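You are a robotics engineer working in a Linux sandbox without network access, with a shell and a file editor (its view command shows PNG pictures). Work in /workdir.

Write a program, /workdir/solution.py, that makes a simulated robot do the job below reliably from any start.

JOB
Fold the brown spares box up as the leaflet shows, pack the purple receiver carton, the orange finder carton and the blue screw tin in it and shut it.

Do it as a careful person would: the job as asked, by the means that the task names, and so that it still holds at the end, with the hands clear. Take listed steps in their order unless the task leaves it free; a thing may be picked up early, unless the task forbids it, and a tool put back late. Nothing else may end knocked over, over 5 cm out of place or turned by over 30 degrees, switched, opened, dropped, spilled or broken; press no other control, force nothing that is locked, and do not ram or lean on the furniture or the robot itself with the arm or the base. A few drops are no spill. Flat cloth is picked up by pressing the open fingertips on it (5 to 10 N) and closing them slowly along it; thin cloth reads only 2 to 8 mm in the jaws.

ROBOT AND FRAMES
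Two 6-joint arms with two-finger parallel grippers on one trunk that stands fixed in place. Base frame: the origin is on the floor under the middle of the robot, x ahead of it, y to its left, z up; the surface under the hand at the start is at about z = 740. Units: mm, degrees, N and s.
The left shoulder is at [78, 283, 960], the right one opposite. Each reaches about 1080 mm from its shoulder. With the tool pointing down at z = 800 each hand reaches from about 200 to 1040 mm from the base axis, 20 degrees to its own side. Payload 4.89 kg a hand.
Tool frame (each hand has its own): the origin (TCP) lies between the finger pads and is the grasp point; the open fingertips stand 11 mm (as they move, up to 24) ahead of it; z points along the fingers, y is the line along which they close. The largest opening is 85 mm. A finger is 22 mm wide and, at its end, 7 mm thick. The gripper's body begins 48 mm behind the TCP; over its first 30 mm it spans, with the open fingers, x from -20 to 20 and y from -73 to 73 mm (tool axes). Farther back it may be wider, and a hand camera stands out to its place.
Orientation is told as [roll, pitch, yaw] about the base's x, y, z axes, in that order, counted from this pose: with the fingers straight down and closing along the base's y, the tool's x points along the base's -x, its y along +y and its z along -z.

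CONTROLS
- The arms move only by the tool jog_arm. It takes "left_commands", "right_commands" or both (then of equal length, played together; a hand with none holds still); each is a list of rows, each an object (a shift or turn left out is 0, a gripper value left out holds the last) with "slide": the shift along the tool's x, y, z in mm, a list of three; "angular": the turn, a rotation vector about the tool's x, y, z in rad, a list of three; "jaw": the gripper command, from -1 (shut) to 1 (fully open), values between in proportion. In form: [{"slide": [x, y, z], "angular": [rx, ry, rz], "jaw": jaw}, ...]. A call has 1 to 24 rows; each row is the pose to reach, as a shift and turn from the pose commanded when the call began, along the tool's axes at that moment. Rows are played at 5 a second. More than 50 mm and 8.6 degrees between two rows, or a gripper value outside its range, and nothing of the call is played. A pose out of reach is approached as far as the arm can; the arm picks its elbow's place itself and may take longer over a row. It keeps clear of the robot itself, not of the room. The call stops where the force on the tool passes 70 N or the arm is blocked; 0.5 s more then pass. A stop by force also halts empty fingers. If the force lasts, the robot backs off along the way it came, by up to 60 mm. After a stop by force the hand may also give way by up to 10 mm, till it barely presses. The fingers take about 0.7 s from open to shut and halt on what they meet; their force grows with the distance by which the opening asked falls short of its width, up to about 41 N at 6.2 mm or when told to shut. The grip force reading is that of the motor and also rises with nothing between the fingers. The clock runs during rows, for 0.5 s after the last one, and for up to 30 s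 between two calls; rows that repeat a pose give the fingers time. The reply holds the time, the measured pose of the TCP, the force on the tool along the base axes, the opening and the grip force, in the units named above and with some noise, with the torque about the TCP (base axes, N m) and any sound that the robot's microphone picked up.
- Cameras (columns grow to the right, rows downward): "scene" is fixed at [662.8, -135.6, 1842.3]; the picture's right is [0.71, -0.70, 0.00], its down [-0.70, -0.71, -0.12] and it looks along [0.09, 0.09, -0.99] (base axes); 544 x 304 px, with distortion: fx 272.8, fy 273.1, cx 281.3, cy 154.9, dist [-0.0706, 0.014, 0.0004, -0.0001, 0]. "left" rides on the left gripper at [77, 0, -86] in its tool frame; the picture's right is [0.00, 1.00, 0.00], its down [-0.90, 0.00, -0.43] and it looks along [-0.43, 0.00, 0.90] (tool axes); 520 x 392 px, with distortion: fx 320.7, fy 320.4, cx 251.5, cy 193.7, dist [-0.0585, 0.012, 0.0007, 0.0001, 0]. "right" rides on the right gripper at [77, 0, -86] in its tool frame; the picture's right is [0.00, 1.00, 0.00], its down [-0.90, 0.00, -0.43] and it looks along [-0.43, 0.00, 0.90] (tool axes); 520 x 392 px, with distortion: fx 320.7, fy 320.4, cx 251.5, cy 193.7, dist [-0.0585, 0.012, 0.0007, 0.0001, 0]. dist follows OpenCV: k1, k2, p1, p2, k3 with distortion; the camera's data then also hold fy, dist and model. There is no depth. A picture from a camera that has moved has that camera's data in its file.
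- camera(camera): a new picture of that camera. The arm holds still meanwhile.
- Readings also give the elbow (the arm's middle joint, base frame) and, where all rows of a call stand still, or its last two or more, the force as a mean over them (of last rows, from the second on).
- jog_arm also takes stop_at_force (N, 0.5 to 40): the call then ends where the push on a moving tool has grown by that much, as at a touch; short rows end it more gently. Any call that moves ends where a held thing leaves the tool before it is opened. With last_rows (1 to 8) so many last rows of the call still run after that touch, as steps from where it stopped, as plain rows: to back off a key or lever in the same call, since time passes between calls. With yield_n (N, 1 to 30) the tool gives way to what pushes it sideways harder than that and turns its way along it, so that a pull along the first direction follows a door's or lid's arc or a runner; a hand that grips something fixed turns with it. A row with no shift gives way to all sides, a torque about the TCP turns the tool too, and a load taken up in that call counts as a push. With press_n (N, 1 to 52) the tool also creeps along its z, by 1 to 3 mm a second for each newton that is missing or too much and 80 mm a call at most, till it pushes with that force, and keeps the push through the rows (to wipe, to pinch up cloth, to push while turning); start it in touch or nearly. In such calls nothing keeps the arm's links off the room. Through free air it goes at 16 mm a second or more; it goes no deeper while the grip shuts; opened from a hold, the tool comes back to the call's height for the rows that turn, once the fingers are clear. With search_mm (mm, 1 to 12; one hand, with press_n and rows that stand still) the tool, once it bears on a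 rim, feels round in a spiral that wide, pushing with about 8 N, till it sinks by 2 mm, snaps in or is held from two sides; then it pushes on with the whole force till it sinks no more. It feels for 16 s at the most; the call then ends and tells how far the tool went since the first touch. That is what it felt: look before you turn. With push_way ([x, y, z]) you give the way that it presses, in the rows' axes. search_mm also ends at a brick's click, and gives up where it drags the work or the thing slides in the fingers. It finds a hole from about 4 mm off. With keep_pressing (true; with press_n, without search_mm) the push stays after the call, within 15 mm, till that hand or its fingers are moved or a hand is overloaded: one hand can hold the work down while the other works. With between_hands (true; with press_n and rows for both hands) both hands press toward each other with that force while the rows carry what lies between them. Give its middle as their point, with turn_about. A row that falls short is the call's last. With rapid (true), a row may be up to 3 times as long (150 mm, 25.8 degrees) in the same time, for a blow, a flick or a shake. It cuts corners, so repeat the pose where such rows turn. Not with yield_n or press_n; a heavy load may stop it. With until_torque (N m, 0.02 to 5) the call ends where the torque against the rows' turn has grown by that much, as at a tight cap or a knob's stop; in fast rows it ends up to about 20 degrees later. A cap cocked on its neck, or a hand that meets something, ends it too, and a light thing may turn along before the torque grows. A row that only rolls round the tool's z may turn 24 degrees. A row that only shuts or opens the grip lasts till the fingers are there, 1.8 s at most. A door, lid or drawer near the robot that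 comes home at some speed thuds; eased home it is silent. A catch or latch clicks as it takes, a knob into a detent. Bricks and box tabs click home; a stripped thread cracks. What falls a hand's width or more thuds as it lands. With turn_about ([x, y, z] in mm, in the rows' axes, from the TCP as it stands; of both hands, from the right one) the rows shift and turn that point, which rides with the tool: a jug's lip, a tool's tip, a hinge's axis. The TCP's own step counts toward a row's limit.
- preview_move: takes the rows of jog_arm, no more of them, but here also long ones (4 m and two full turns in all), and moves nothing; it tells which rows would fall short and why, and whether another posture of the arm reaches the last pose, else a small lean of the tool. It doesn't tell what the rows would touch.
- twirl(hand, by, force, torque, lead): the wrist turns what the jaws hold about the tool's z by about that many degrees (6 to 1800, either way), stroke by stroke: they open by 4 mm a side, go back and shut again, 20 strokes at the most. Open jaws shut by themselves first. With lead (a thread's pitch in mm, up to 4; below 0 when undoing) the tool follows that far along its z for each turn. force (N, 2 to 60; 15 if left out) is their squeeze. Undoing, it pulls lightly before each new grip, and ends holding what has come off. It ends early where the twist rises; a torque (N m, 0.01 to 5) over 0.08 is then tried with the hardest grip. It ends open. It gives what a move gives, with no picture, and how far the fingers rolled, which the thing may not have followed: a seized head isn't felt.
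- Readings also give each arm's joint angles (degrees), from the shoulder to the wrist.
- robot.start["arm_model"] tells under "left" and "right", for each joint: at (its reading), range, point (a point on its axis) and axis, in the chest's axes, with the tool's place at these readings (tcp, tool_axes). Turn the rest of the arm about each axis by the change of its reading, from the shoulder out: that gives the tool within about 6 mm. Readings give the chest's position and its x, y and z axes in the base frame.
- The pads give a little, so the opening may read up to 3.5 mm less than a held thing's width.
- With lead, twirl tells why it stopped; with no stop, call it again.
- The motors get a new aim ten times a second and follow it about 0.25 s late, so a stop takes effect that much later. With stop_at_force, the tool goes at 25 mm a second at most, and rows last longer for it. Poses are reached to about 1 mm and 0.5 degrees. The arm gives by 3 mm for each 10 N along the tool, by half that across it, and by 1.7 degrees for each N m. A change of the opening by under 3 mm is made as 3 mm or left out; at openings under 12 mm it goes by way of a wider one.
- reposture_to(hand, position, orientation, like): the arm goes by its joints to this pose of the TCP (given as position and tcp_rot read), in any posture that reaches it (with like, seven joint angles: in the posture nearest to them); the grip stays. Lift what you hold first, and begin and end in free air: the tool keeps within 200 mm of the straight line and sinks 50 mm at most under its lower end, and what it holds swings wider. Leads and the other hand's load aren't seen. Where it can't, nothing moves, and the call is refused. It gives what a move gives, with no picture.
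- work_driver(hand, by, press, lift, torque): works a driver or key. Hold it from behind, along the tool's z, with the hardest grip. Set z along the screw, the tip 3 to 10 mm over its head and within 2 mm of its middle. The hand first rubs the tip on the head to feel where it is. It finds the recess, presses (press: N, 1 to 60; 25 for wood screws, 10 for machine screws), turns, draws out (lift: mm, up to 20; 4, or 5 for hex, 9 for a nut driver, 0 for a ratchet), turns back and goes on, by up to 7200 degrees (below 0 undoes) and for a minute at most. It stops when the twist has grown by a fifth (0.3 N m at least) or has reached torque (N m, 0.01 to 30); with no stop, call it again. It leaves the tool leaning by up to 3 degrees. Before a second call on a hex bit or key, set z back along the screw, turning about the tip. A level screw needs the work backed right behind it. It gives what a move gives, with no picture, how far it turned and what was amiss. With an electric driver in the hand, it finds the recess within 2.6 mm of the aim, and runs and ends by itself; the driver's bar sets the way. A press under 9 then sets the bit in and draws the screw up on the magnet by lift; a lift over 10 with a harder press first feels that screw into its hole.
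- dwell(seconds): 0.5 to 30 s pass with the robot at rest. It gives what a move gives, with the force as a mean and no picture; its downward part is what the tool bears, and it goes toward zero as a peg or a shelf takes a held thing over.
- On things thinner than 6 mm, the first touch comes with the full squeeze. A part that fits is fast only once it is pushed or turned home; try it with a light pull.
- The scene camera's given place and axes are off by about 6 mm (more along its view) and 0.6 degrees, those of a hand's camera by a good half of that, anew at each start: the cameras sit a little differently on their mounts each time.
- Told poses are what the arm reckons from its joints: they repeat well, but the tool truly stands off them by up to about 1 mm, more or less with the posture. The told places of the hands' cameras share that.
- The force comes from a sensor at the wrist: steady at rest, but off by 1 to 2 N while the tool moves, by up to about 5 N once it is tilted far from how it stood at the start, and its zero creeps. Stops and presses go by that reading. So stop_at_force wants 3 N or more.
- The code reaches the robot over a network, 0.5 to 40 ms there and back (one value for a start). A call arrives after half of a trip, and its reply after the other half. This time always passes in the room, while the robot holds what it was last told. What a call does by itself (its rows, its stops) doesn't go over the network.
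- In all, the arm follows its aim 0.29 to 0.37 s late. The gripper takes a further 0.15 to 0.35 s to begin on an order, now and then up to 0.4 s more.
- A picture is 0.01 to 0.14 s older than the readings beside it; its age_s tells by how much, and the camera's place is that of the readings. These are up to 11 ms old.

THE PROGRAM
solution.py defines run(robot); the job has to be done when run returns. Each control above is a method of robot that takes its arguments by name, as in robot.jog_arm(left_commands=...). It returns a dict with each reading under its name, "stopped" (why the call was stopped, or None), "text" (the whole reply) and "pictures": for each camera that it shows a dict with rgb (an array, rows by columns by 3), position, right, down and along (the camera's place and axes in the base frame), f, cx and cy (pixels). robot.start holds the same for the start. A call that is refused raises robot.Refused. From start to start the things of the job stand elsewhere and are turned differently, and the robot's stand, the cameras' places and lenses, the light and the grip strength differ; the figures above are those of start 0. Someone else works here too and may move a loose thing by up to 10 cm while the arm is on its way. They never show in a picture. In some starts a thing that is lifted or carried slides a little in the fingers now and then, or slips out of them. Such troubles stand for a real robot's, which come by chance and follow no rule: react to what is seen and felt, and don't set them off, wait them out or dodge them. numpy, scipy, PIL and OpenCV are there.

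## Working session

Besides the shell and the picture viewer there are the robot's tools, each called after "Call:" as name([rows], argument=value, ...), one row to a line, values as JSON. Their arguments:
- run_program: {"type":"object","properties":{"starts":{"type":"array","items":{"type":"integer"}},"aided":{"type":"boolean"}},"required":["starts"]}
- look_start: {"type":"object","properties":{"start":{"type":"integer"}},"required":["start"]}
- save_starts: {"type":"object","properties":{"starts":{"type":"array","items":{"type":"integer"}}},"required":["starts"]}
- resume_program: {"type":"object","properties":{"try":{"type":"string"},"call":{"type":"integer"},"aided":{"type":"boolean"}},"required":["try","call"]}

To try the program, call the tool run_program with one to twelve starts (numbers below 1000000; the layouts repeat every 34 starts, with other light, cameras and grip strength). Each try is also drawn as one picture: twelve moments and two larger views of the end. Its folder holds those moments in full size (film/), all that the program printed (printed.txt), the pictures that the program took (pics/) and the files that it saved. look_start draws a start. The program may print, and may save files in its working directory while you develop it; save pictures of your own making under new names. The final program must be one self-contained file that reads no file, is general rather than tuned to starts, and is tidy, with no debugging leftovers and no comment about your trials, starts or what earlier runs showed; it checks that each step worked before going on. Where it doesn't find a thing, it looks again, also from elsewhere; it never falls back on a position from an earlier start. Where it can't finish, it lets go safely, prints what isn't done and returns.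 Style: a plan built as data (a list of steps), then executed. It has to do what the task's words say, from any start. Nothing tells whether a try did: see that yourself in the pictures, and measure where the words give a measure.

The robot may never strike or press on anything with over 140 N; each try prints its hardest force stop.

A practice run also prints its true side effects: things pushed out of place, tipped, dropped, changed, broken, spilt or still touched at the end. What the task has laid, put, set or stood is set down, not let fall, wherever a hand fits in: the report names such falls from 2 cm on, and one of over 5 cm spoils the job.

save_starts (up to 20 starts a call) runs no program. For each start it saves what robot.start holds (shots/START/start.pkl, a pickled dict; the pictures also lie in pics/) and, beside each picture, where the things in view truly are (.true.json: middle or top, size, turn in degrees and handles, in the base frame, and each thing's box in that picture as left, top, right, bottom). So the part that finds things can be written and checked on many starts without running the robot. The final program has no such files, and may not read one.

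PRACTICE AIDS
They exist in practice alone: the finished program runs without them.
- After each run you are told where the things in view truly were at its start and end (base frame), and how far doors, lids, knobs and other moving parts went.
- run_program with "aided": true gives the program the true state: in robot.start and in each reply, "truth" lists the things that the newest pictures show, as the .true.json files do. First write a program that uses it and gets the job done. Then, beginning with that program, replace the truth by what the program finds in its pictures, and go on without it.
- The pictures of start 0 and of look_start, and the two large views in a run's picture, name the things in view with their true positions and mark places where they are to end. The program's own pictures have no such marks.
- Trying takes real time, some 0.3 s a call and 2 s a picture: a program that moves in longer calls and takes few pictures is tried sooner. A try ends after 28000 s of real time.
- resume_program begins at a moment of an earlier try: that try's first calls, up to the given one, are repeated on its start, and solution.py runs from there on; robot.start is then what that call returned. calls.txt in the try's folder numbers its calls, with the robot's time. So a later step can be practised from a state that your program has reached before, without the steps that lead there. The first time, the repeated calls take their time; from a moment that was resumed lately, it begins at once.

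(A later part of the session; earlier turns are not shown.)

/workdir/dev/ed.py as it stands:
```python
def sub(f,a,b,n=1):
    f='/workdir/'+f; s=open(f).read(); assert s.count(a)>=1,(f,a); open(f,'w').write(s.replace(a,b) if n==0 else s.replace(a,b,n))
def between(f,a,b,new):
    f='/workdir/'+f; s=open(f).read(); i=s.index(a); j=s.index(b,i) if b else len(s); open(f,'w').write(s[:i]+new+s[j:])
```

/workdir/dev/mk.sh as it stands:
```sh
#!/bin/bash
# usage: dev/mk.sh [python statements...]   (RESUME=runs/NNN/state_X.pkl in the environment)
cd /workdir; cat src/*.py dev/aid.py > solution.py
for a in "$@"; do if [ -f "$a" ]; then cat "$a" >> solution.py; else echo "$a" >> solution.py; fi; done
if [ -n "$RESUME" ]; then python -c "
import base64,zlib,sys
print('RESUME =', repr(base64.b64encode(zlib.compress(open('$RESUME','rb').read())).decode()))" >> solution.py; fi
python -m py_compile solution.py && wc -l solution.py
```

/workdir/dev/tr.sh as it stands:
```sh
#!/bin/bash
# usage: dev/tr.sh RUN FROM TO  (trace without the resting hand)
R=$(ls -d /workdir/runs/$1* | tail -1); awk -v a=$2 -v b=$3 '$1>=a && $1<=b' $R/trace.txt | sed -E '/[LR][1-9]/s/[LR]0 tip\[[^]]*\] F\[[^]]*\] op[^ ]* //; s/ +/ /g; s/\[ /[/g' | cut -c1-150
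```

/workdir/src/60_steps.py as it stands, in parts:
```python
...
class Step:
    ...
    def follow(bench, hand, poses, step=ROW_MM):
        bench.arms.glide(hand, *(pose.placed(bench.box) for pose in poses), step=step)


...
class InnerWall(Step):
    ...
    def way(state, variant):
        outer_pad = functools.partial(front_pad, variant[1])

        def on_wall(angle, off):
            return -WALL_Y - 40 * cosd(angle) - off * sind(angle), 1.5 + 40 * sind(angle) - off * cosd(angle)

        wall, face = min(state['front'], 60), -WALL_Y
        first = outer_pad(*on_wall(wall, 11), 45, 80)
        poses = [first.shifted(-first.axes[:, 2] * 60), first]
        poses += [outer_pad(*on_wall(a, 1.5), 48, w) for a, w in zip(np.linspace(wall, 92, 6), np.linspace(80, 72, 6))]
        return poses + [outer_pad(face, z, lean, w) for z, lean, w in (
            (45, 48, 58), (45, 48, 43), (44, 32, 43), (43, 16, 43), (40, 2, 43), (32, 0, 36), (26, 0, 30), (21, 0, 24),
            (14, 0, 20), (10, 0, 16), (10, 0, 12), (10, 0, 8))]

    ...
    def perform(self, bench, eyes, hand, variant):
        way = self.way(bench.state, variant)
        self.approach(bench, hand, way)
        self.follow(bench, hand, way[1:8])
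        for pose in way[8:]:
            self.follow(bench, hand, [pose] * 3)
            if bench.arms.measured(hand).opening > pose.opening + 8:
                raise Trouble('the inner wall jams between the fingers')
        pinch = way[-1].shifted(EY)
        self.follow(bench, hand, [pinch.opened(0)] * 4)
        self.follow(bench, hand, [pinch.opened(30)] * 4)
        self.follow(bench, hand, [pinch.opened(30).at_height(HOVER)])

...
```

```bash
cd /workdir && R=runs/$(ls runs | tail -1); cat $R/log.txt | cut -c1-150;  dev/tr.sh 060 186 240
```

```text
[172 366s] stand the front wall up ('left', (0, 1), ((0, 35, 3.0), 42, 60, 1))
  see#0 l ok d=(2.8 -2.9 0.2) 0.2s 
  see#1 l ok d=(3.3 -2.8 0.3) front 53/52 top 49/46 inner 16/18 1.1s 
  -> True front=52 top=46 inner=18
[198 416s] roll the inner wall in ('left', (0, -1), ((0, 35, 3.0), 42, 60, 1))
roll the inner wall in: the inner wall jams between the fingers
  see#2 l ok d=(2.7 -3.0 -0.6) front 54/52 top 80/56 inner 100/34 0.2s 
  -> False front=52 top=56 inner=34
[219 451s] roll the inner wall in ('left', (0, -1), ((0, 35, 3.0), 42, 60, 1))
  see#3 l ok d=(2.9 -2.9 -0.5) top 48/56 inner 52/34 0.2s 
roll the inner wall in: the inner wall jams between the fingers
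  see#4 l ok d=(2.3 -2.5 -0.3) front 54/52 top 80/56 inner 100/37 0.2s 
  -> False front=52 top=56 inner=37
Stopped: cannot roll the inner wall in. Not done: roll the inner wall in; press the tabs home; fold the right wing up; fold the left wing up; fold the
end: 249 calls 502s cpu 4s front=52 inner=37 lbe=82 lfe=87 ls=90 rbe=81 rfe=87 rs=90 top=56
186 387s L4 tip[-0.1 -182.5 3. ] F[-0.3 -0.5 2. ] op0.0/19 stop_=3 STOP 
187 388s L4 tip[0.2 -194.7 0.2] F[1.1 0.9 4.9] op0.0/23 
188 390s L4 tip[0.2 -187.4 0.1] F[-0.1 -2.7 4.8] op0.0/24 
189 390s L2 tip[0.1 -185.5 0.1] F[-1.1 -6.1 5.5] op0.0/19 
190 392s L2 tip[0.1 -185.4 0.1] F[0.5 -13.9 7.7] op0.0/19 
191 394s L11 tip[-0. -162.4 31.6] F[-0.4 -6.3 3. ] op0.0/19 inner=44 top=14
192 396s L4 tip[-0.2 -195.7 30.8] F[-0.1 -0. 0.1] op0.0/23 inner=19 top=1
193 401s L22 tip[0.2 -63.4 53.2] F[4.3 -11.8 36.3] op0.0/19 front=92 inner=26 lfe=102 rfe=113 rs=87 top=63
194 411s L0 tip[-0.1 -61.9 51.3] F[3.5 -9.4 33.4] op0.0/19 R0 tip[-7.2 31. 9.9] F[0.6 3.7 48.3] op0.0/19 secon=10 front=91 inner=11 lfe=104 ls=89 rfe=
195 413s L7 tip[-0. -123.6 118.4] F[-0.7 0.2 0.6] op0.0/24 front=52 inner=18 lfe=87 rfe=87 top=46
196 416s L8 tip[29.6 -12. 195.3] F[-0.2 -0.5 -0.5] op0.0/24 
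197 416s L1 tip[29.7 -11.8 195.1] F[-0.2 -0.6 -0.3] op0.0/24 
199 421s L14 tip[-0.4 -123.4 98.9] F[-1.2 -0.9 1. ] op80.9/0 
200 424s L8 tip[0.1 -53.2 68.4] F[-1.5 -2.6 0.9] op71.5/1 front=86 lfe=89 rfe=89
201 425s L3 tip[0.3 -57.9 66.8] F[-1.2 -2.3 0.1] op58.8/1 
202 426s L3 tip[-0.4 -62.2 61.6] F[-1.1 -2.3 1.3] op42.9/0 front=87
203 428s L4 tip[0.2 -58.4 56. ] F[-1.3 -2. 0.3] op42.9/1 inner=20 top=52
204 429s L4 tip[0.1 -55.6 48.9] F[-0.6 -1.5 1.1] op42.9/1 front=88 inner=25 lfe=90 rfe=90 top=65
205 430s L4 tip[0.5 -55. 41.3] F[-1.1 -0.3 2.3] op42.9/1 front=89 inner=30 top=77
206 432s L3 tip[0.6 -58.1 33. ] F[-1. -0.1 3.3] op36.4/0 front=88 inner=34 top=89
207 434s L3 tip[0.3 -60.6 27.7] F[0.4 0.5 4.7] op31.2/1 front=90 inner=38 ls=90 rs=90 top=97
208 435s L3 tip[0.1 -63. 22.9] F[-0.9 3.3 3.7] op24.7/2 inner=50 top=98
209 436s L3 tip[0.2 -64.3 18.4] F[0.4 4.2 10.1] op22.1/5 inner=59
210 438s L3 tip[-0.2 -64.9 17.6] F[1.8 5.7 16.6] op21.3/16 front=89 inner=62 top=97
211 439s L3 tip[-0.3 -65.1 17.5] F[2.3 10.1 15.8] op20.8/27 inner=64 top=96
212 440s L4 tip[0. -69.3 11.1] F[-0.7 2.2 3.1] op35.1/1 inner=62 top=97
213 442s L5 tip[0.2 -70.7 80.2] F[-0.1 -0.3 -0.2] op34.8/0 front=52 inner=34 lfe=87 rfe=87 top=56
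214 443s R4 tip[-4. 25.2 17.2] F[0.7 0.9 0.3] op0.0/23 
215 444s R2 tip[-3.6 25.7 89.6] F[0.2 0.8 0.5] op0.0/23 
216 447s R11 tip[341.3 253.6 200. ] F[-0.7 0.1 -0.1] op0.0/23 
217 450s L6 tip[43.9 -12.6 236.4] F[-0.2 -0.7 -0.4] op0.0/23 
218 451s L1 tip[43.8 -12.6 236.5] F[-0.3 -0.7 -0.6] op0.0/23 
220 456s L20 tip[-25.5 -221. 200.8] F[-0.2 -0.1 0.2] op0.0/24 
221 459s R11 tip[-3.6 27.6 89.7] F[0.9 0.5 1.6] op0.0/24 
222 460s R2 tip[-3.4 27.9 16. ] F[0.4 0.6 1.6] op0.0/24 
223 461s R3 tip[-3.3 28. 10.4] F[0.5 0.4 1.7] op0.0/19 stop_=4.0 STOP 
224 463s R8 tip[-3.6 28. 10. ] F[10.3 -2.5 38.5] op0.0/19 press=50.0 
225 464s R3 tip[-3.5 28.1 10. ] F[6.4 -2.4 49. ] op0.0/19 press=50.0 keep_=True 
226 468s L12 tip[30.6 8.4 195.2] F[-0.3 -0.8 -0.6] op0.0/24 
227 469s L1 tip[30.3 7.9 195.3] F[-0.1 -0.9 -0.5] op0.0/23 
229 473s L14 tip[0.4 -123.1 101. ] F[-1.2 -0.4 0.5] op80.9/0 
230 475s L8 tip[-0.5 -53.7 69.2] F[-2.3 -3.3 -0.4] op72.0/1 front=84 lfe=89 rfe=89
231 476s L3 tip[-0.2 -58.2 67.2] F[-1. -2.2 -0.2] op58.5/0 front=85
232 477s L3 tip[-0. -62.8 61.4] F[-1. -2.5 -0.1] op43.7/1 
233 479s L5 tip[-0.5 -59.3 56.3] F[-1.1 -2.5 -0.4] op43.7/1 
234 480s L4 tip[-0.6 -56.4 49.4] F[-0.7 -2. -0.6] op43.7/1 front=86 top=59
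235 482s L4 tip[-0. -55.5 41.8] F[-0.9 -1.2 1.1] op43.7/1 inner=39 top=71
236 484s L3 tip[-0.9 -59.2 33. ] F[0. -1.2 1.6] op34.8/2 front=88 inner=46 lfe=90 rfe=90 top=81
237 485s L3 tip[-0.9 -61.5 27.5] F[0.8 -0.1 2.6] op28.9/1 inner=50 top=90
238 487s L3 tip[-0.9 -65.4 22.2] F[-0.1 1.7 2.6] op25.5/1 inner=57 top=96
239 488s L3 tip[-1. -64.8 17.7] F[1.1 5.2 6.2] op21.6/3 front=89 inner=62 top=97
240 489s L3 tip[-1.1 -64.3 16.8] F[1.5 10.5 12.1] op21.6/17 inner=63 top=96
```

```bash
cd /workdir && cat > /tmp/e6.py <<'EOF'
from ed import *
S='src/60_steps.py'
sub(S,"""(32, 0, 36), (26, 0, 30), (21, 0, 24),
            (14, 0, 20), (10, 0, 16), (10, 0, 12), (10, 0, 8))]""","""(32, 0, 36), (24, 0, 31), (6, 0, 31),
            (7, 0, 26), (8, 0, 21), (9, 0, 16), (10, 0, 12), (10, 0, 8))]""")
sub(S,"            self.follow(bench, hand, [pose] * 3)\n            if bench","            self.follow(bench, hand, [pose] * 3, step=7)\n            if bench")
EOF
PYTHONPATH=dev python /tmp/e6.py; RESUME=runs/060_start5/state_198.pkl dev/mk.sh "OVERRIDE=False; ATTEMPTS=2; STOP_AFTER='lift the lid'"
```

```text
1968 solution.py
```

Call:
resume_program(try="060_start5", call=198, aided=true)

```text
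start 5: the program ran to its end; ended at 682 s after 137 calls; force stops 0; side effects: none; picture: runs/061_start5/film.png
truly, at the start (base frame, mm): brown spares box middle [767.0, 51.0, 741.0], turned 127.0 degrees; purple receiver carton middle [423.0, 151.0, 749.0], turned 180.0 degrees; brown spares box inside top [765.0, 50.0, 743.0], turned 127.0 degrees; orange finder carton middle [433.0, 35.0, 749.0], turned -100.0 degrees; blue screw tin middle [994.0, -7.0, 749.0], turned 140.0 degrees; brown spares box lid flap middle [538.0, -123.0, 741.0], turned to 0.0 degrees (shut 90.0, open 0.0); brown spares box lid middle [611.0, -68.0, 741.0], turned to -0.0 degrees (shut 90.0, open 0.0); leaflet middle [688.0, 402.0, 873.0], turned -17.0 degrees; brown spares box left lid wing middle [669.0, -149.0, 741.0], turned to 0.0 degrees (shut 90.0, open 0.0); brown spares box right lid wing middle [547.0, 10.0, 741.0], turned to 0.0 degrees (shut 90.0, open 0.0); brown spares box back wall middle [686.0, -10.0, 741.0], turned to -0.0 degrees (shut 90.0, open 0.0); brown spares box left back ear middle [754.0, -97.0, 741.0], turned to 0.0 degrees (shut 90.0, open 0.0); brown spares box right back ear middle [620.0, 78.0, 741.0], turned to 0.0 degrees (shut 90.0, open 0.0); brown spares box right side middle [699.0, 139.0, 741.0], turned to -0.0 degrees (shut 90.0, open 0.0); brown spares box left side middle [834.0, -37.0, 741.0], turned to 0.0 degrees (shut 90.0, open 0.0); brown spares box right front ear middle [781.0, 201.0, 741.0], turned to -0.0 degrees (shut 90.0, open 0.0)
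truly, at the end (base frame, mm): brown spares box middle [633.0, 109.0, 741.0], turned -142.0 degrees; purple receiver carton middle [423.0, 151.0, 749.0], turned 180.0 degrees; brown spares box inside top [634.0, 107.0, 743.0], turned -142.0 degrees; orange finder carton middle [433.0, 35.0, 749.0], turned -100.0 degrees; blue screw tin middle [994.0, -7.0, 749.0], turned 140.0 degrees; brown spares box wall top middle [588.0, 167.0, 789.0], turned to 90.9 degrees (shut 90.0, open 0.0); brown spares box left front ear middle [633.0, 202.0, 766.0], turned to 89.6 degrees (shut 90.0, open 0.0); brown spares box inner wall middle [590.0, 164.0, 766.0], turned to 88.2 degrees (shut 90.0, open 0.0); brown spares box front wall middle [586.0, 170.0, 766.0], turned to 89.4 degrees (shut 90.0, open 0.0); brown spares box left side middle [701.0, 162.0, 766.0], turned to 89.2 degrees (shut 90.0, open 0.0); brown spares box left back ear middle [727.0, 85.0, 766.0], turned to 83.6 degrees (shut 90.0, open 0.0); brown spares box right side middle [564.0, 56.0, 766.0], turned to 89.2 degrees (shut 90.0, open 0.0); brown spares box back wall middle [692.0, 32.0, 754.0], turned to 30.3 degrees (shut 90.0, open 0.0); brown spares box right back ear middle [632.0, 12.0, 766.0], turned to 83.6 degrees (shut 90.0, open 0.0); brown spares box left lid wing middle [802.0, 20.0, 819.0], turned to 96.7 degrees (shut 90.0, open 0.0); brown spares box lid middle [743.0, -34.0, 802.0], turned to -0.1 degrees (shut 90.0, open 0.0)
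truly, parts that move: brown spares box lid flap turns from 90 (shut) to 0 (open) degrees: 0 at the start, 0 to 110.8 on the way, 58.1 at the end; brown spares box lid turns from 90 (shut) to 0 (open) degrees: -0 at the start, -0.1 to 3.6 on the way, -0.1 at the end; brown spares box left lid wing turns from 90 (shut) to 0 (open) degrees: 0 at the start, 0 to 163.3 on the way, 96.7 at the end; brown spares box right lid wing turns from 90 (shut) to 0 (open) degrees: 0 at the start, 0 to 161.3 on the way, 89.8 at the end; brown spares box back wall turns from 90 (shut) to 0 (open) degrees: -0 at the start, -0.1 to 67.8 on the way, 30.3 at the end; brown spares box left back ear turns from 90 (shut) to 0 (open) degrees: 0 at the start, 0 to 87.9 on the way, 83.6 at the end; brown spares box right back ear turns from 90 (shut) to 0 (open) degrees: 0 at the start, 0 to 83.6 on the way, 83.6 at the end; brown spares box right side turns from 90 (shut) to 0 (open) degrees: -0 at the start, -0 to 90 on the way, 89.2 at the end
```

```bash
cd /workdir && R=runs/$(ls runs | tail -1); cat $R/log.txt | cut -c1-150;  dev/tr.sh 061 205 232
```

```text
[198 416s] roll the inner wall in ('left', (0, -1), ((0, 35, 3.0), 42, 60, 1))
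  see#0 l ok d=(2.0 -2.9 0.4) front 91/90 0.3s 
  -> True front=90 top=77 inner=102
[219 450s] press the tabs home ('left', (0, -1), None)
   ! [225] ['heard: click, click']
  see#1 l ok d=(1.4 -2.2 -0.5) front 90/89 0.2s 
  -> True front=89 top=94 inner=85
[232 470s] fold the right wing up ('right', (0, 1), ((-50, 170, 3.0), 42, 210, 1))
  see#2 r ok d=(0.5 1.8 -0.4) 0.2s 
  see#3 r ok d=(0.1 1.0 -0.1) rw 97/96 0.9s 
  -> True rw=96
[255 516s] fold the flap up ('right', (0, 1), ((30, 150, 3.0), 42, 270, 1))
  see#4 r ok d=(0.7 0.8 -0.3) 0.2s 
  see#5 r ok d=(0.0 1.2 -0.1) flap 59/58 0.5s 
  -> True flap=58
[282 562s] fold the left wing up ('left', (0, 1), ((50, 170, 3.0), 42, 270, 1))
  see#6 l ok d=(1.2 -0.4 -0.1) lfe 83/90 0.2s 
  see#7 l ok d=(0.5 -1.0 -0.1) lfe 82/90 lw 98/97 0.5s 
  -> True lw=97
[311 624s] lift the lid off the table ('right', (0, 30, 70, 1, -1), ((-30, -25, 3.0), 30, 180, 1))
  see#8 r ok d=(0.4 1.5 -0.4) lfe 81/90 0.2s 
  see#9 r ok d=(0.9 0.5 -0.6) back 30/30 lid 2/-0 lfe 81/90 0.6s 
  -> True back=30 lid=-0
Stopped: enough. Not done: stand the back wall up; pack the purple receiver carton; pack the orange finder carton; pack the blue screw tin; shut the l
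end: 335 calls 682s cpu 9s back=30 flap=58 front=89 inner=88 lbe=84 lfe=90 ls=89 lw=97 rbe=84 rfe=90 rs=89 rw=90 top=91
205 430s L4 tip[0.5 -54.9 42. ] F[-1. -0.5 2.1] op43.2/1 front=89 inner=30 lfe=90 rfe=90 top=77
206 431s L4 tip[0.4 -58.3 32.8] F[0.2 0.4 3.4] op35.9/1 front=90 inner=33 top=90
207 433s L4 tip[0.8 -60. 25.1] F[-0.1 2. 3.2] op31.2/2 front=89 inner=40 ls=90 rs=90 top=97
208 434s L5 tip[0.2 -60.4 7.5] F[-0. 1.4 3.3] op30.7/1 inner=55
209 436s L3 tip[0.5 -62.4 7.5] F[-0.6 2.9 0.4] op26.5/2 inner=60
210 437s L3 tip[0.5 -63.2 8.3] F[-0.2 7.7 0.2] op24.4/12 inner=65 top=95
211 439s L3 tip[0.7 -66.6 9.1] F[0.4 6. 0.2] op17.7/7 inner=91 top=78
212 441s L3 tip[0.6 -69.9 9.3] F[0.4 5.7 -0.1] op12.0/0 front=90 inner=107 top=70
213 442s L3 tip[0.5 -70.9 9.6] F[0.4 3.7 0. ] op9.1/5 inner=108 top=72
214 444s L4 tip[0.5 -70.9 9.6] F[0.5 4. -0.1] op9.1/28 top=73
215 447s L4 tip[0.4 -71.7 10.4] F[0.3 -0.3 0.2] op29.9/0 inner=102 top=76
216 448s L2 tip[-0. -71.6 80.8] F[0.1 0.1 -0.1] op30.4/0 top=77
217 449s L3 tip[47.5 -36.7 175.9] F[-0.7 -1.1 -0.3] op0.0/21 
218 450s L1 tip[47.8 -36.2 175.7] F[-0.2 -0.7 -0.3] op0.0/22 
220 452s R4 tip[-1.9 25.4 17.2] F[0.6 0.4 0.7] op0.0/23 
221 452s R2 tip[-3.3 25.9 89.7] F[1.2 0.3 0.9] op0.0/24 
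222 455s R11 tip[341.8 253.4 199.5] F[-0.8 0.9 -0.8] op0.0/23 
223 457s L3 tip[0.8 -70. 79.6] F[0. -0.1 0.2] op0.0/21 
224 458s L1 tip[1. -69.6 60.7] F[-0.3 -0.2 0.5] op0.0/22 
225 460s L4 tip[0.8 -69.6 51.8] F[0.1 -0.4 0.8] op0.0/21 stop_=4.0 STOP inner=98 top=81
226 462s L8 tip[0.9 -69. 51.4] F[0.4 -0.8 10.8] op0.0/19 press=12 
227 464s L8 tip[0.8 -68. 50. ] F[3.8 -1.9 25.9] op0.0/19 press=28 inner=85 top=94
228 466s L8 tip[0.8 -68. 49.9] F[6.1 -4.8 38.9] op0.0/19 press=40 front=91
229 468s L5 tip[0.8 -69.7 73.4] F[0.1 -0.1 -0.3] op0.0/21 front=89
230 470s L5 tip[47.9 -15.8 264.6] F[-0.3 -0.6 -0.6] op0.0/21 
231 470s L1 tip[47.8 -15.6 264.3] F[-0.2 -0.6 -0.3] op0.0/22 
```

```bash
cd /workdir; wc -l src/*.py; cat src/10_geometry.py src/20_motion.py
```

```text
  281 src/10_geometry.py
  107 src/20_motion.py
  245 src/30_vision.py
  288 src/40_bench.py
  214 src/45_eyes.py
  595 src/60_steps.py
  123 src/70_plan.py
 1853 total
import collections
import contextlib
import functools
import heapq
import itertools
import math

import cv2
import numpy as np
from scipy.optimize import least_squares
from scipy.spatial import ConvexHull, cKDTree
from scipy.spatial.distance import cdist
from scipy.spatial.transform import Rotation


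class Trouble(Exception):
    """A step cannot be done or did not work."""


# ---------------------------------------------------------------- geometry

def vec(*values):
    return np.array(values, float)


EX, EY, UP = np.eye(3)
TABLE = 740.0
FINGERS_DOWN = np.diag([-1.0, 1.0, -1.0])


def sind(angle):
    return math.sin(math.radians(angle))


def cosd(angle):
    return math.cos(math.radians(angle))


def wrap(angle):
    return (angle + 180) % 360 - 180


def heading(v):
    return math.degrees(math.atan2(v[1], v[0]))


def level(angle):
    """The horizontal unit vector with this heading."""
    return vec(cosd(angle), sind(angle), 0)


def norm(v):
    return math.sqrt(float(np.dot(v, v)))


def unit(v):
    return np.asarray(v, float) / norm(v)


def cross(a, b):
    return vec(a[1] * b[2] - a[2] * b[1], a[2] * b[0] - a[0] * b[2], a[0] * b[1] - a[1] * b[0])


def turn(axis, angle):
    x, y, z = unit(axis)
    k = np.array([[0, -z, y], [z, 0, -x], [-y, x, 0]])
    return np.eye(3) + sind(angle) * k + (1 - cosd(angle)) * k @ k


def tool_axes(z, x):
    """Tool axes with the fingers along z and the camera's side towards x."""
    z = unit(z)
    x = unit(x - z * np.dot(x, z))
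    return np.column_stack([x, cross(z, x), z])


def leaning(x, towards=EX, lean=0.0):
    """Fingers down, then the wrist leant by some degrees towards a horizontal direction."""
    return turn(cross(UP, towards), lean) @ tool_axes(-UP, x)


class Frame:
    """A rigid placement: turns local points into the parent's."""

    def __init__(self, axes=np.eye(3), origin=np.zeros(3)):
        self.axes, self.origin = axes, np.asarray(origin, float)

    def __call__(self, points):
        return np.asarray(points, float) @ self.axes.T + self.origin

    def local(self, points):
        return (np.asarray(points, float) - self.origin) @ self.axes

    def then(self, inner):
        return Frame(self.axes @ inner.axes, self(inner.origin))

    @property
    def yaw(self):
        return heading(self.axes[:, 0])


def place_of(state):
    """The frame of a thing that stands on the table."""
    return Frame(turn(UP, state['yaw']), (state['x'], state['y'], TABLE))


def apart(one, other):
    """About how far the parts of the box have moved between two places."""
    return math.hypot(one['x'] - other['x'], one['y'] - other['y']) + 2.5 * abs(wrap(one['yaw'] - other['yaw']))


# ---------------------------------------------------------------- the box
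# Box frame: origin on the table under the middle of the floor panel, y towards the lid.

CARD = 3.0
SIDE_X, WALL_Y, EAR_Y, WING_X = 86.5, 76.5, 73.4, 81.8
WALL_H, SIDE_H = 48.0, 48.5
TOP_Y, INNER_Y, INNER_END = -124.5, -131.5, -177.0
LID_Y, FLAP_Y, FLAP_END, WING_END = 124.7, 267.8, 307.5, 121.8


def both_halves(half):
    return half + [(-x, y) for x, y in reversed(half)]


def make_panels():
    """name: (parent, point on the crease, folding axis, outline in the flat blank)"""
    panels = {
        'floor': (None, (0, 0), EX, both_halves([(SIDE_X, -WALL_Y), (SIDE_X, WALL_Y)])),
        'front': ('floor', (0, -WALL_Y), -EX, both_halves([(88, TOP_Y), (88, -WALL_Y)])),
        'top': ('front', (0, TOP_Y), -EX, both_halves([(83.5, INNER_Y), (83.5, TOP_Y)])),
        'inner': ('top', (0, INNER_Y), -EX, both_halves(
            [(29.5, INNER_END), (31.5, -180), (63, -180), (65, INNER_END), (81.5, INNER_END), (83.5, INNER_Y)])),
        'back': ('floor', (0, WALL_Y), EX, both_halves([(SIDE_X, WALL_Y), (SIDE_X, LID_Y)])),
        'lid': ('back', (0, LID_Y), EX, both_halves([(WING_X, LID_Y), (WING_X, FLAP_Y)])),
        'flap': ('lid', (0, FLAP_Y), EX, both_halves([(77, FLAP_Y), (65, FLAP_END)])),
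    }
    for s, side in ((1, 'right'), (-1, 'left')):
        halves = {
            'side': ('floor', (SIDE_X, 0), -s * EY,
                     [(SIDE_X, -EAR_Y), (135, -EAR_Y), (135, EAR_Y), (SIDE_X, EAR_Y)]),
            'front ear': (side + ' side', (111, -EAR_Y), -EX,
                          [(90, -EAR_Y), (90, -132.5), (123, -132.5), (133, -112), (133, -EAR_Y)]),
            'back ear': (side + ' side', (111, EAR_Y), EX,
                         [(90, EAR_Y), (133, EAR_Y), (133, 109), (123, 128.5), (90, 128.5)]),
            'wing': ('lid', (WING_X, 196), -s * EY,
                     [(WING_X, 131), (89, 132.5), (98, 138), (107, 148), (115, 161), (WING_END, 176),
                      (WING_END, 246), (WING_X, 261)]),
        }
        for name, (parent, (x, y), axis, outline) in halves.items():
            panels[side + ' ' + name] = (parent, (s * x, y), axis, [(s * u, v) for u, v in outline])
    return panels


PANELS = make_panels()
NAMED_SIDE = {1: 'right', -1: 'left'}


def panel_frames(folds):
    """For each panel, the placement that takes its flat coordinates into the box frame."""
    frames = {}
    for name, (parent, (x, y), axis, _) in PANELS.items():
        crease, axes = vec(x, y, CARD / 2), turn(axis, folds.get(name, 0.0))
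        own = Frame(axes, crease - axes @ crease)
        frames[name] = frames[parent].then(own) if parent else own
    return frames


def along_outline(outline, spacing):
    points = []
    for a, b in zip(np.array(outline, float), np.roll(outline, -1, 0)):
        count = max(1, round(norm(b - a) / spacing))
        points += [a + (b - a) * k / count for k in range(count)]
    return np.array(points)


def panel_points(outline, spacing=9):
    polygon = np.float32(outline)
    low, high = polygon.min(0), polygon.max(0)
    grid = [(x, y) for x in np.arange(low[0], high[0], spacing) for y in np.arange(low[1], high[1], spacing)
            if cv2.pointPolygonTest(polygon, (float(x), float(y)), False) > 0]
    flat = np.vstack([along_outline(outline, spacing / 2), np.reshape(grid, (-1, 2))])
    return np.column_stack([flat, np.full(len(flat), CARD / 2)])


PANEL_POINTS = {name: panel_points(panel[3]) for name, panel in PANELS.items()}


def box_points(folds, names=PANELS):
    frames = panel_frames(folds)
    return np.vstack([frames[name](PANEL_POINTS[name]) for name in names])


# ---------------------------------------------------------------- the arms

HANDS = {'left': 1, 'right': -1}
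OTHER = {'left': 'right', 'right': 'left'}
UPPER_ARM, FOREARM, WRIST_OFFSET, WRIST_LINK, TOOL_LENGTH = 425.0, 392.2, 134.0, 100.0, 242.0
FINGER_HALF_WIDTH, FINGER_THICK, SHUT_HALF_THICK, WIDEST = 11.0, 7.0, 5.7, 85.0
CAMERA_AT = vec(77, 0, -86)
LOAD_BALLS = np.array([(x, y, -6) for x in (-21, 0, 21) for y in (-12, 12)])


def tip_ahead(opening):
    """How far the fingertips stand ahead of the TCP."""
    swing = 37.6 - (WIDEST - opening) / 2
    return 11 + 0.9 * (math.sqrt(57.15 ** 2 - swing ** 2) - 43.04)


class Pose:
    """A hand's pose, given by the point midway between its fingertips."""

    def __init__(self, tip, axes, opening=0.0):
        self.tip, self.axes, self.opening = np.asarray(tip, float), axes, opening

    @property
    def tcp(self):
        return self.tip - self.axes[:, 2] * tip_ahead(self.opening)

    def shifted(self, by):
        return Pose(self.tip + by, self.axes, self.opening)

    def at_height(self, z):
        return self.shifted(UP * (z - self.tip[2]))

    def opened(self, opening):
        return Pose(self.tip, self.axes, opening)

    def flipped(self):
        return Pose(self.tip, self.axes * vec(-1, -1, 1), self.opening)

    def placed(self, frame):
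        return Pose(frame(self.tip), frame.axes @ self.axes, self.opening)


@functools.lru_cache(maxsize=None)
def hand_balls(opening):
    """Balls (x, y, z, radius) in the tool frame that cover the hand; the 12 of the pads come first."""
    tip, gap = tip_ahead(opening), opening / 2
    pads = [(x, s * (gap + 3.5), tip - back, 5.5) for s in (1, -1) for x in (-6, 6) for back in (5.5, 18, 31)]
    links = []
    for s in (1, -1):
        knuckle, root = vec(0, s * (gap + 16), tip - 50), vec(0, s * 54, -60 - opening * 0.28)
        links += [(*(knuckle + (root - knuckle) * k), 14) for k in (0, 0.33, 0.67, 1)]
        links += [(x, s * (gap + 3), tip - 52, 10) for x in (-9, 9)]
    body = [(0, -16, -68, 22), (0, 16, -68, 22), (80, 0, -96, 21), (55, 0, -110, 12), (-48, 0, -100, 23)]
    body += [(0, 0, z, 44) for z in (-112, -145, -180, -220, -260)]
    return np.array(pads + links + body)


class Posture:
    """How an arm stands for a pose: its reserve of reach, its last joint, and balls that cover it."""

    def __init__(self, shoulder, pose):
        s = np.sign(shoulder[1])
        z = pose.axes[:, 2]
        wrist = pose.tcp - TOOL_LENGTH * z
        out = wrist - shoulder
        facing = heading(out) + s * math.degrees(math.asin(min(1, WRIST_OFFSET / norm(out[:2]))))
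        ahead, aside = level(facing), level(facing + 90)
        self.link = unit(cross(z, aside))
        bend = wrist - WRIST_LINK * self.link
        end = bend + s * WRIST_OFFSET * aside
        span = norm(end - shoulder)
        self.reserve = min(UPPER_ARM + FOREARM - span, span - 230)
        self.spin = math.degrees(math.atan2(-z @ cross(self.link, -pose.axes[:, 0]), -self.link @ pose.axes[:, 0]))
        cosine = (UPPER_ARM ** 2 + span ** 2 - FOREARM ** 2) / (2 * UPPER_ARM * span)
        rise = math.atan2(end[2] - shoulder[2], (end - shoulder) @ ahead) + math.acos(min(1, cosine))
        elbow = shoulder + UPPER_ARM * (math.cos(rise) * ahead + math.sin(rise) * UP)
        limbs = ((bend - 20 * self.link, wrist, 4, 44), (end + 22 * s * aside, bend, 5, 44), (end, elbow, 8, 46),
                 (elbow - 138 * s * aside, shoulder - 138 * s * aside, 6, 62))
        hand = hand_balls(round(pose.opening))
        self.centres = np.vstack([hand[:, :3] @ pose.axes.T + pose.tcp]
                                 + [a + np.outer(np.arange(n) / (n - 1), b - a) for a, b, n, _ in limbs])
        self.radii = np.concatenate([hand[:, 3]] + [np.full(n, r) for _, _, n, r in limbs])

    def possible(self, margin=0):
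        return self.reserve > 6 + margin and abs(self.spin) < 166 - margin / 2

    def gap_to(self, centres, radii):
        return float((cdist(self.centres, centres) - radii - self.radii[:, None]).min())


# ---------------------------------------------------------------- moving

ROW_MM, ROW_DEGREES, ROWS_A_CALL = 45.0, 8.0, 24


def in_steps(start, goals, step=ROW_MM):
    """Poses along straight lines through the goals, no farther apart than a row may be."""
    poses = []
    for goal in goals:
        twist = Rotation.from_matrix(start.axes.T @ goal.axes).as_rotvec()
        count = max(1, math.ceil(norm(goal.tip - start.tip) / step), math.ceil(norm(goal.tcp - start.tcp) / ROW_MM),
                    math.ceil(math.degrees(norm(twist)) / ROW_DEGREES))
        for k in np.arange(1, count + 1) / count:
            poses.append(Pose(start.tip + (goal.tip - start.tip) * k,
                              start.axes @ Rotation.from_rotvec(twist * k).as_matrix(),
                              start.opening + (goal.opening - start.opening) * k))
        start = goal
    return poses


class Arms:
    """Plays poses on the robot and keeps the latest readings."""

    def __init__(self, robot):
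        self.robot, self.reply = robot, robot.start
        model, chest = robot.start['arm_model'], vec(*robot.start['chest position'])
        self.shoulder = {hand: chest + model[hand]['point'][0] for hand in HANDS}
        self.aim = {hand: self.measured(hand) for hand in HANDS}
        self.laden = {hand: False for hand in HANDS}

    def measured(self, hand):
        axes = Rotation.from_euler('xyz', self.reply[hand + '_tcp_rot'], degrees=True).as_matrix() @ FINGERS_DOWN
        opening = min(WIDEST, max(0.0, self.reply[hand + '_opening']))
        return Pose(self.reply[hand + '_position'] + axes[:, 2] * tip_ahead(opening), axes, opening)

    def force(self, hand):
        return vec(*self.reply.get(hand + '_mean force', self.reply.get(hand + '_wrist_force')))

    def grips(self, hand):
        """Whether there is something between the fingers."""
        return self.reply[hand + '_opening'] > 20 and self.reply[hand + '_grasp_force'] > 1.5

    def posture(self, hand, pose=None):
        return Posture(self.shoulder[hand], pose or self.aim[hand])

    def play(self, hand, poses, **options):
        """Plays the poses, one a row. Returns False if the hand was stopped on the way."""
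        if min(pose.tip[2] for pose in poses) < TABLE - 25:
            raise Trouble('a planned pose lies under the table top')
        for first in range(0, len(poses), ROWS_A_CALL):
            start, rows = self.aim[hand], []
            for pose in poses[first:first + ROWS_A_CALL]:
                row = {'slide': (start.axes.T @ (pose.tcp - start.tcp)).tolist(),
                       'angular': Rotation.from_matrix(start.axes.T @ pose.axes).as_rotvec().tolist()}
                if not self.laden[hand]:
                    row['jaw'] = min(1.0, 2 * pose.opening / WIDEST - 1)
                rows.append(row)
            self.reply = self.robot.jog_arm(**{hand + '_commands': rows}, **options)
            self.aim[hand] = pose
            if self.reply['stopped'] or 'out of reach' in self.reply['text']:
                self.resume_from_readings(hand)
                return False
        return True

    def resume_from_readings(self, hand):
        now, opening = self.measured(hand), self.aim[hand].opening
        self.aim[hand] = Pose(now.tcp + now.axes[:, 2] * tip_ahead(opening), now.axes, opening)

    def glide(self, hand, *goals, step=ROW_MM):
        if not self.play(hand, in_steps(self.aim[hand], goals, step)):
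            raise Trouble(f'the {hand} hand was stopped on its way ({self.reply["stopped"] or "out of reach"})')

    def touch(self, hand, goal, force=4.0, step=4.0):
        """Moves towards the goal until the hand meets something; tells whether it did."""
        return not self.play(hand, in_steps(self.aim[hand], [goal], step), stop_at_force=force)

    def press(self, hand, force, goals=(), step=ROW_MM, keep=False):
        """Presses straight down, standing still or sliding through the goals."""
        here = self.aim[hand]
        poses = in_steps(here, goals, step) if goals else [here] * 8
        options = {'keep_pressing': True} if keep else {}
        return self.play(hand, poses, press_n=force, push_way=(here.axes.T @ -UP).tolist(), **options)

    def lift_off(self, hand, by):
        """Ends a press by rising, and takes up the hand's pose anew."""
        self.play(hand, in_steps(self.aim[hand], [self.aim[hand].shifted(UP * by)] * 3, 15))
        self.resume_from_readings(hand)

    def wait(self, seconds):
        self.reply = self.robot.dwell(seconds=seconds)

    def swing(self, hand, start, goal):
        """Poses along a straight line that keep the last joint between its start and its goal."""
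        spins = [self.posture(hand, pose).spin for pose in (start, goal)]
        tilt = math.degrees(norm(goal.axes[:, 2] - start.axes[:, 2]))
        count = max(1, math.ceil(norm(goal.tip - start.tip) / (ROW_MM - 3)),
                    math.ceil(math.hypot(spins[1] - spins[0], tilt) / (ROW_DEGREES - 1)))
        poses, x = [], start.axes[:, 0]
        for k in np.arange(1, count + 1) / count:
            z = unit(start.axes[:, 2] * (1 - k) + goal.axes[:, 2] * k)
            pose = Pose(start.tip * (1 - k) + goal.tip * k, tool_axes(z, x), start.opening * (1 - k) + goal.opening * k)
            pose.axes = turn(-z, spins[0] * (1 - k) + spins[1] * k - self.posture(hand, pose).spin) @ pose.axes
            poses.append(pose)
            x = pose.axes[:, 0]
        return poses
```

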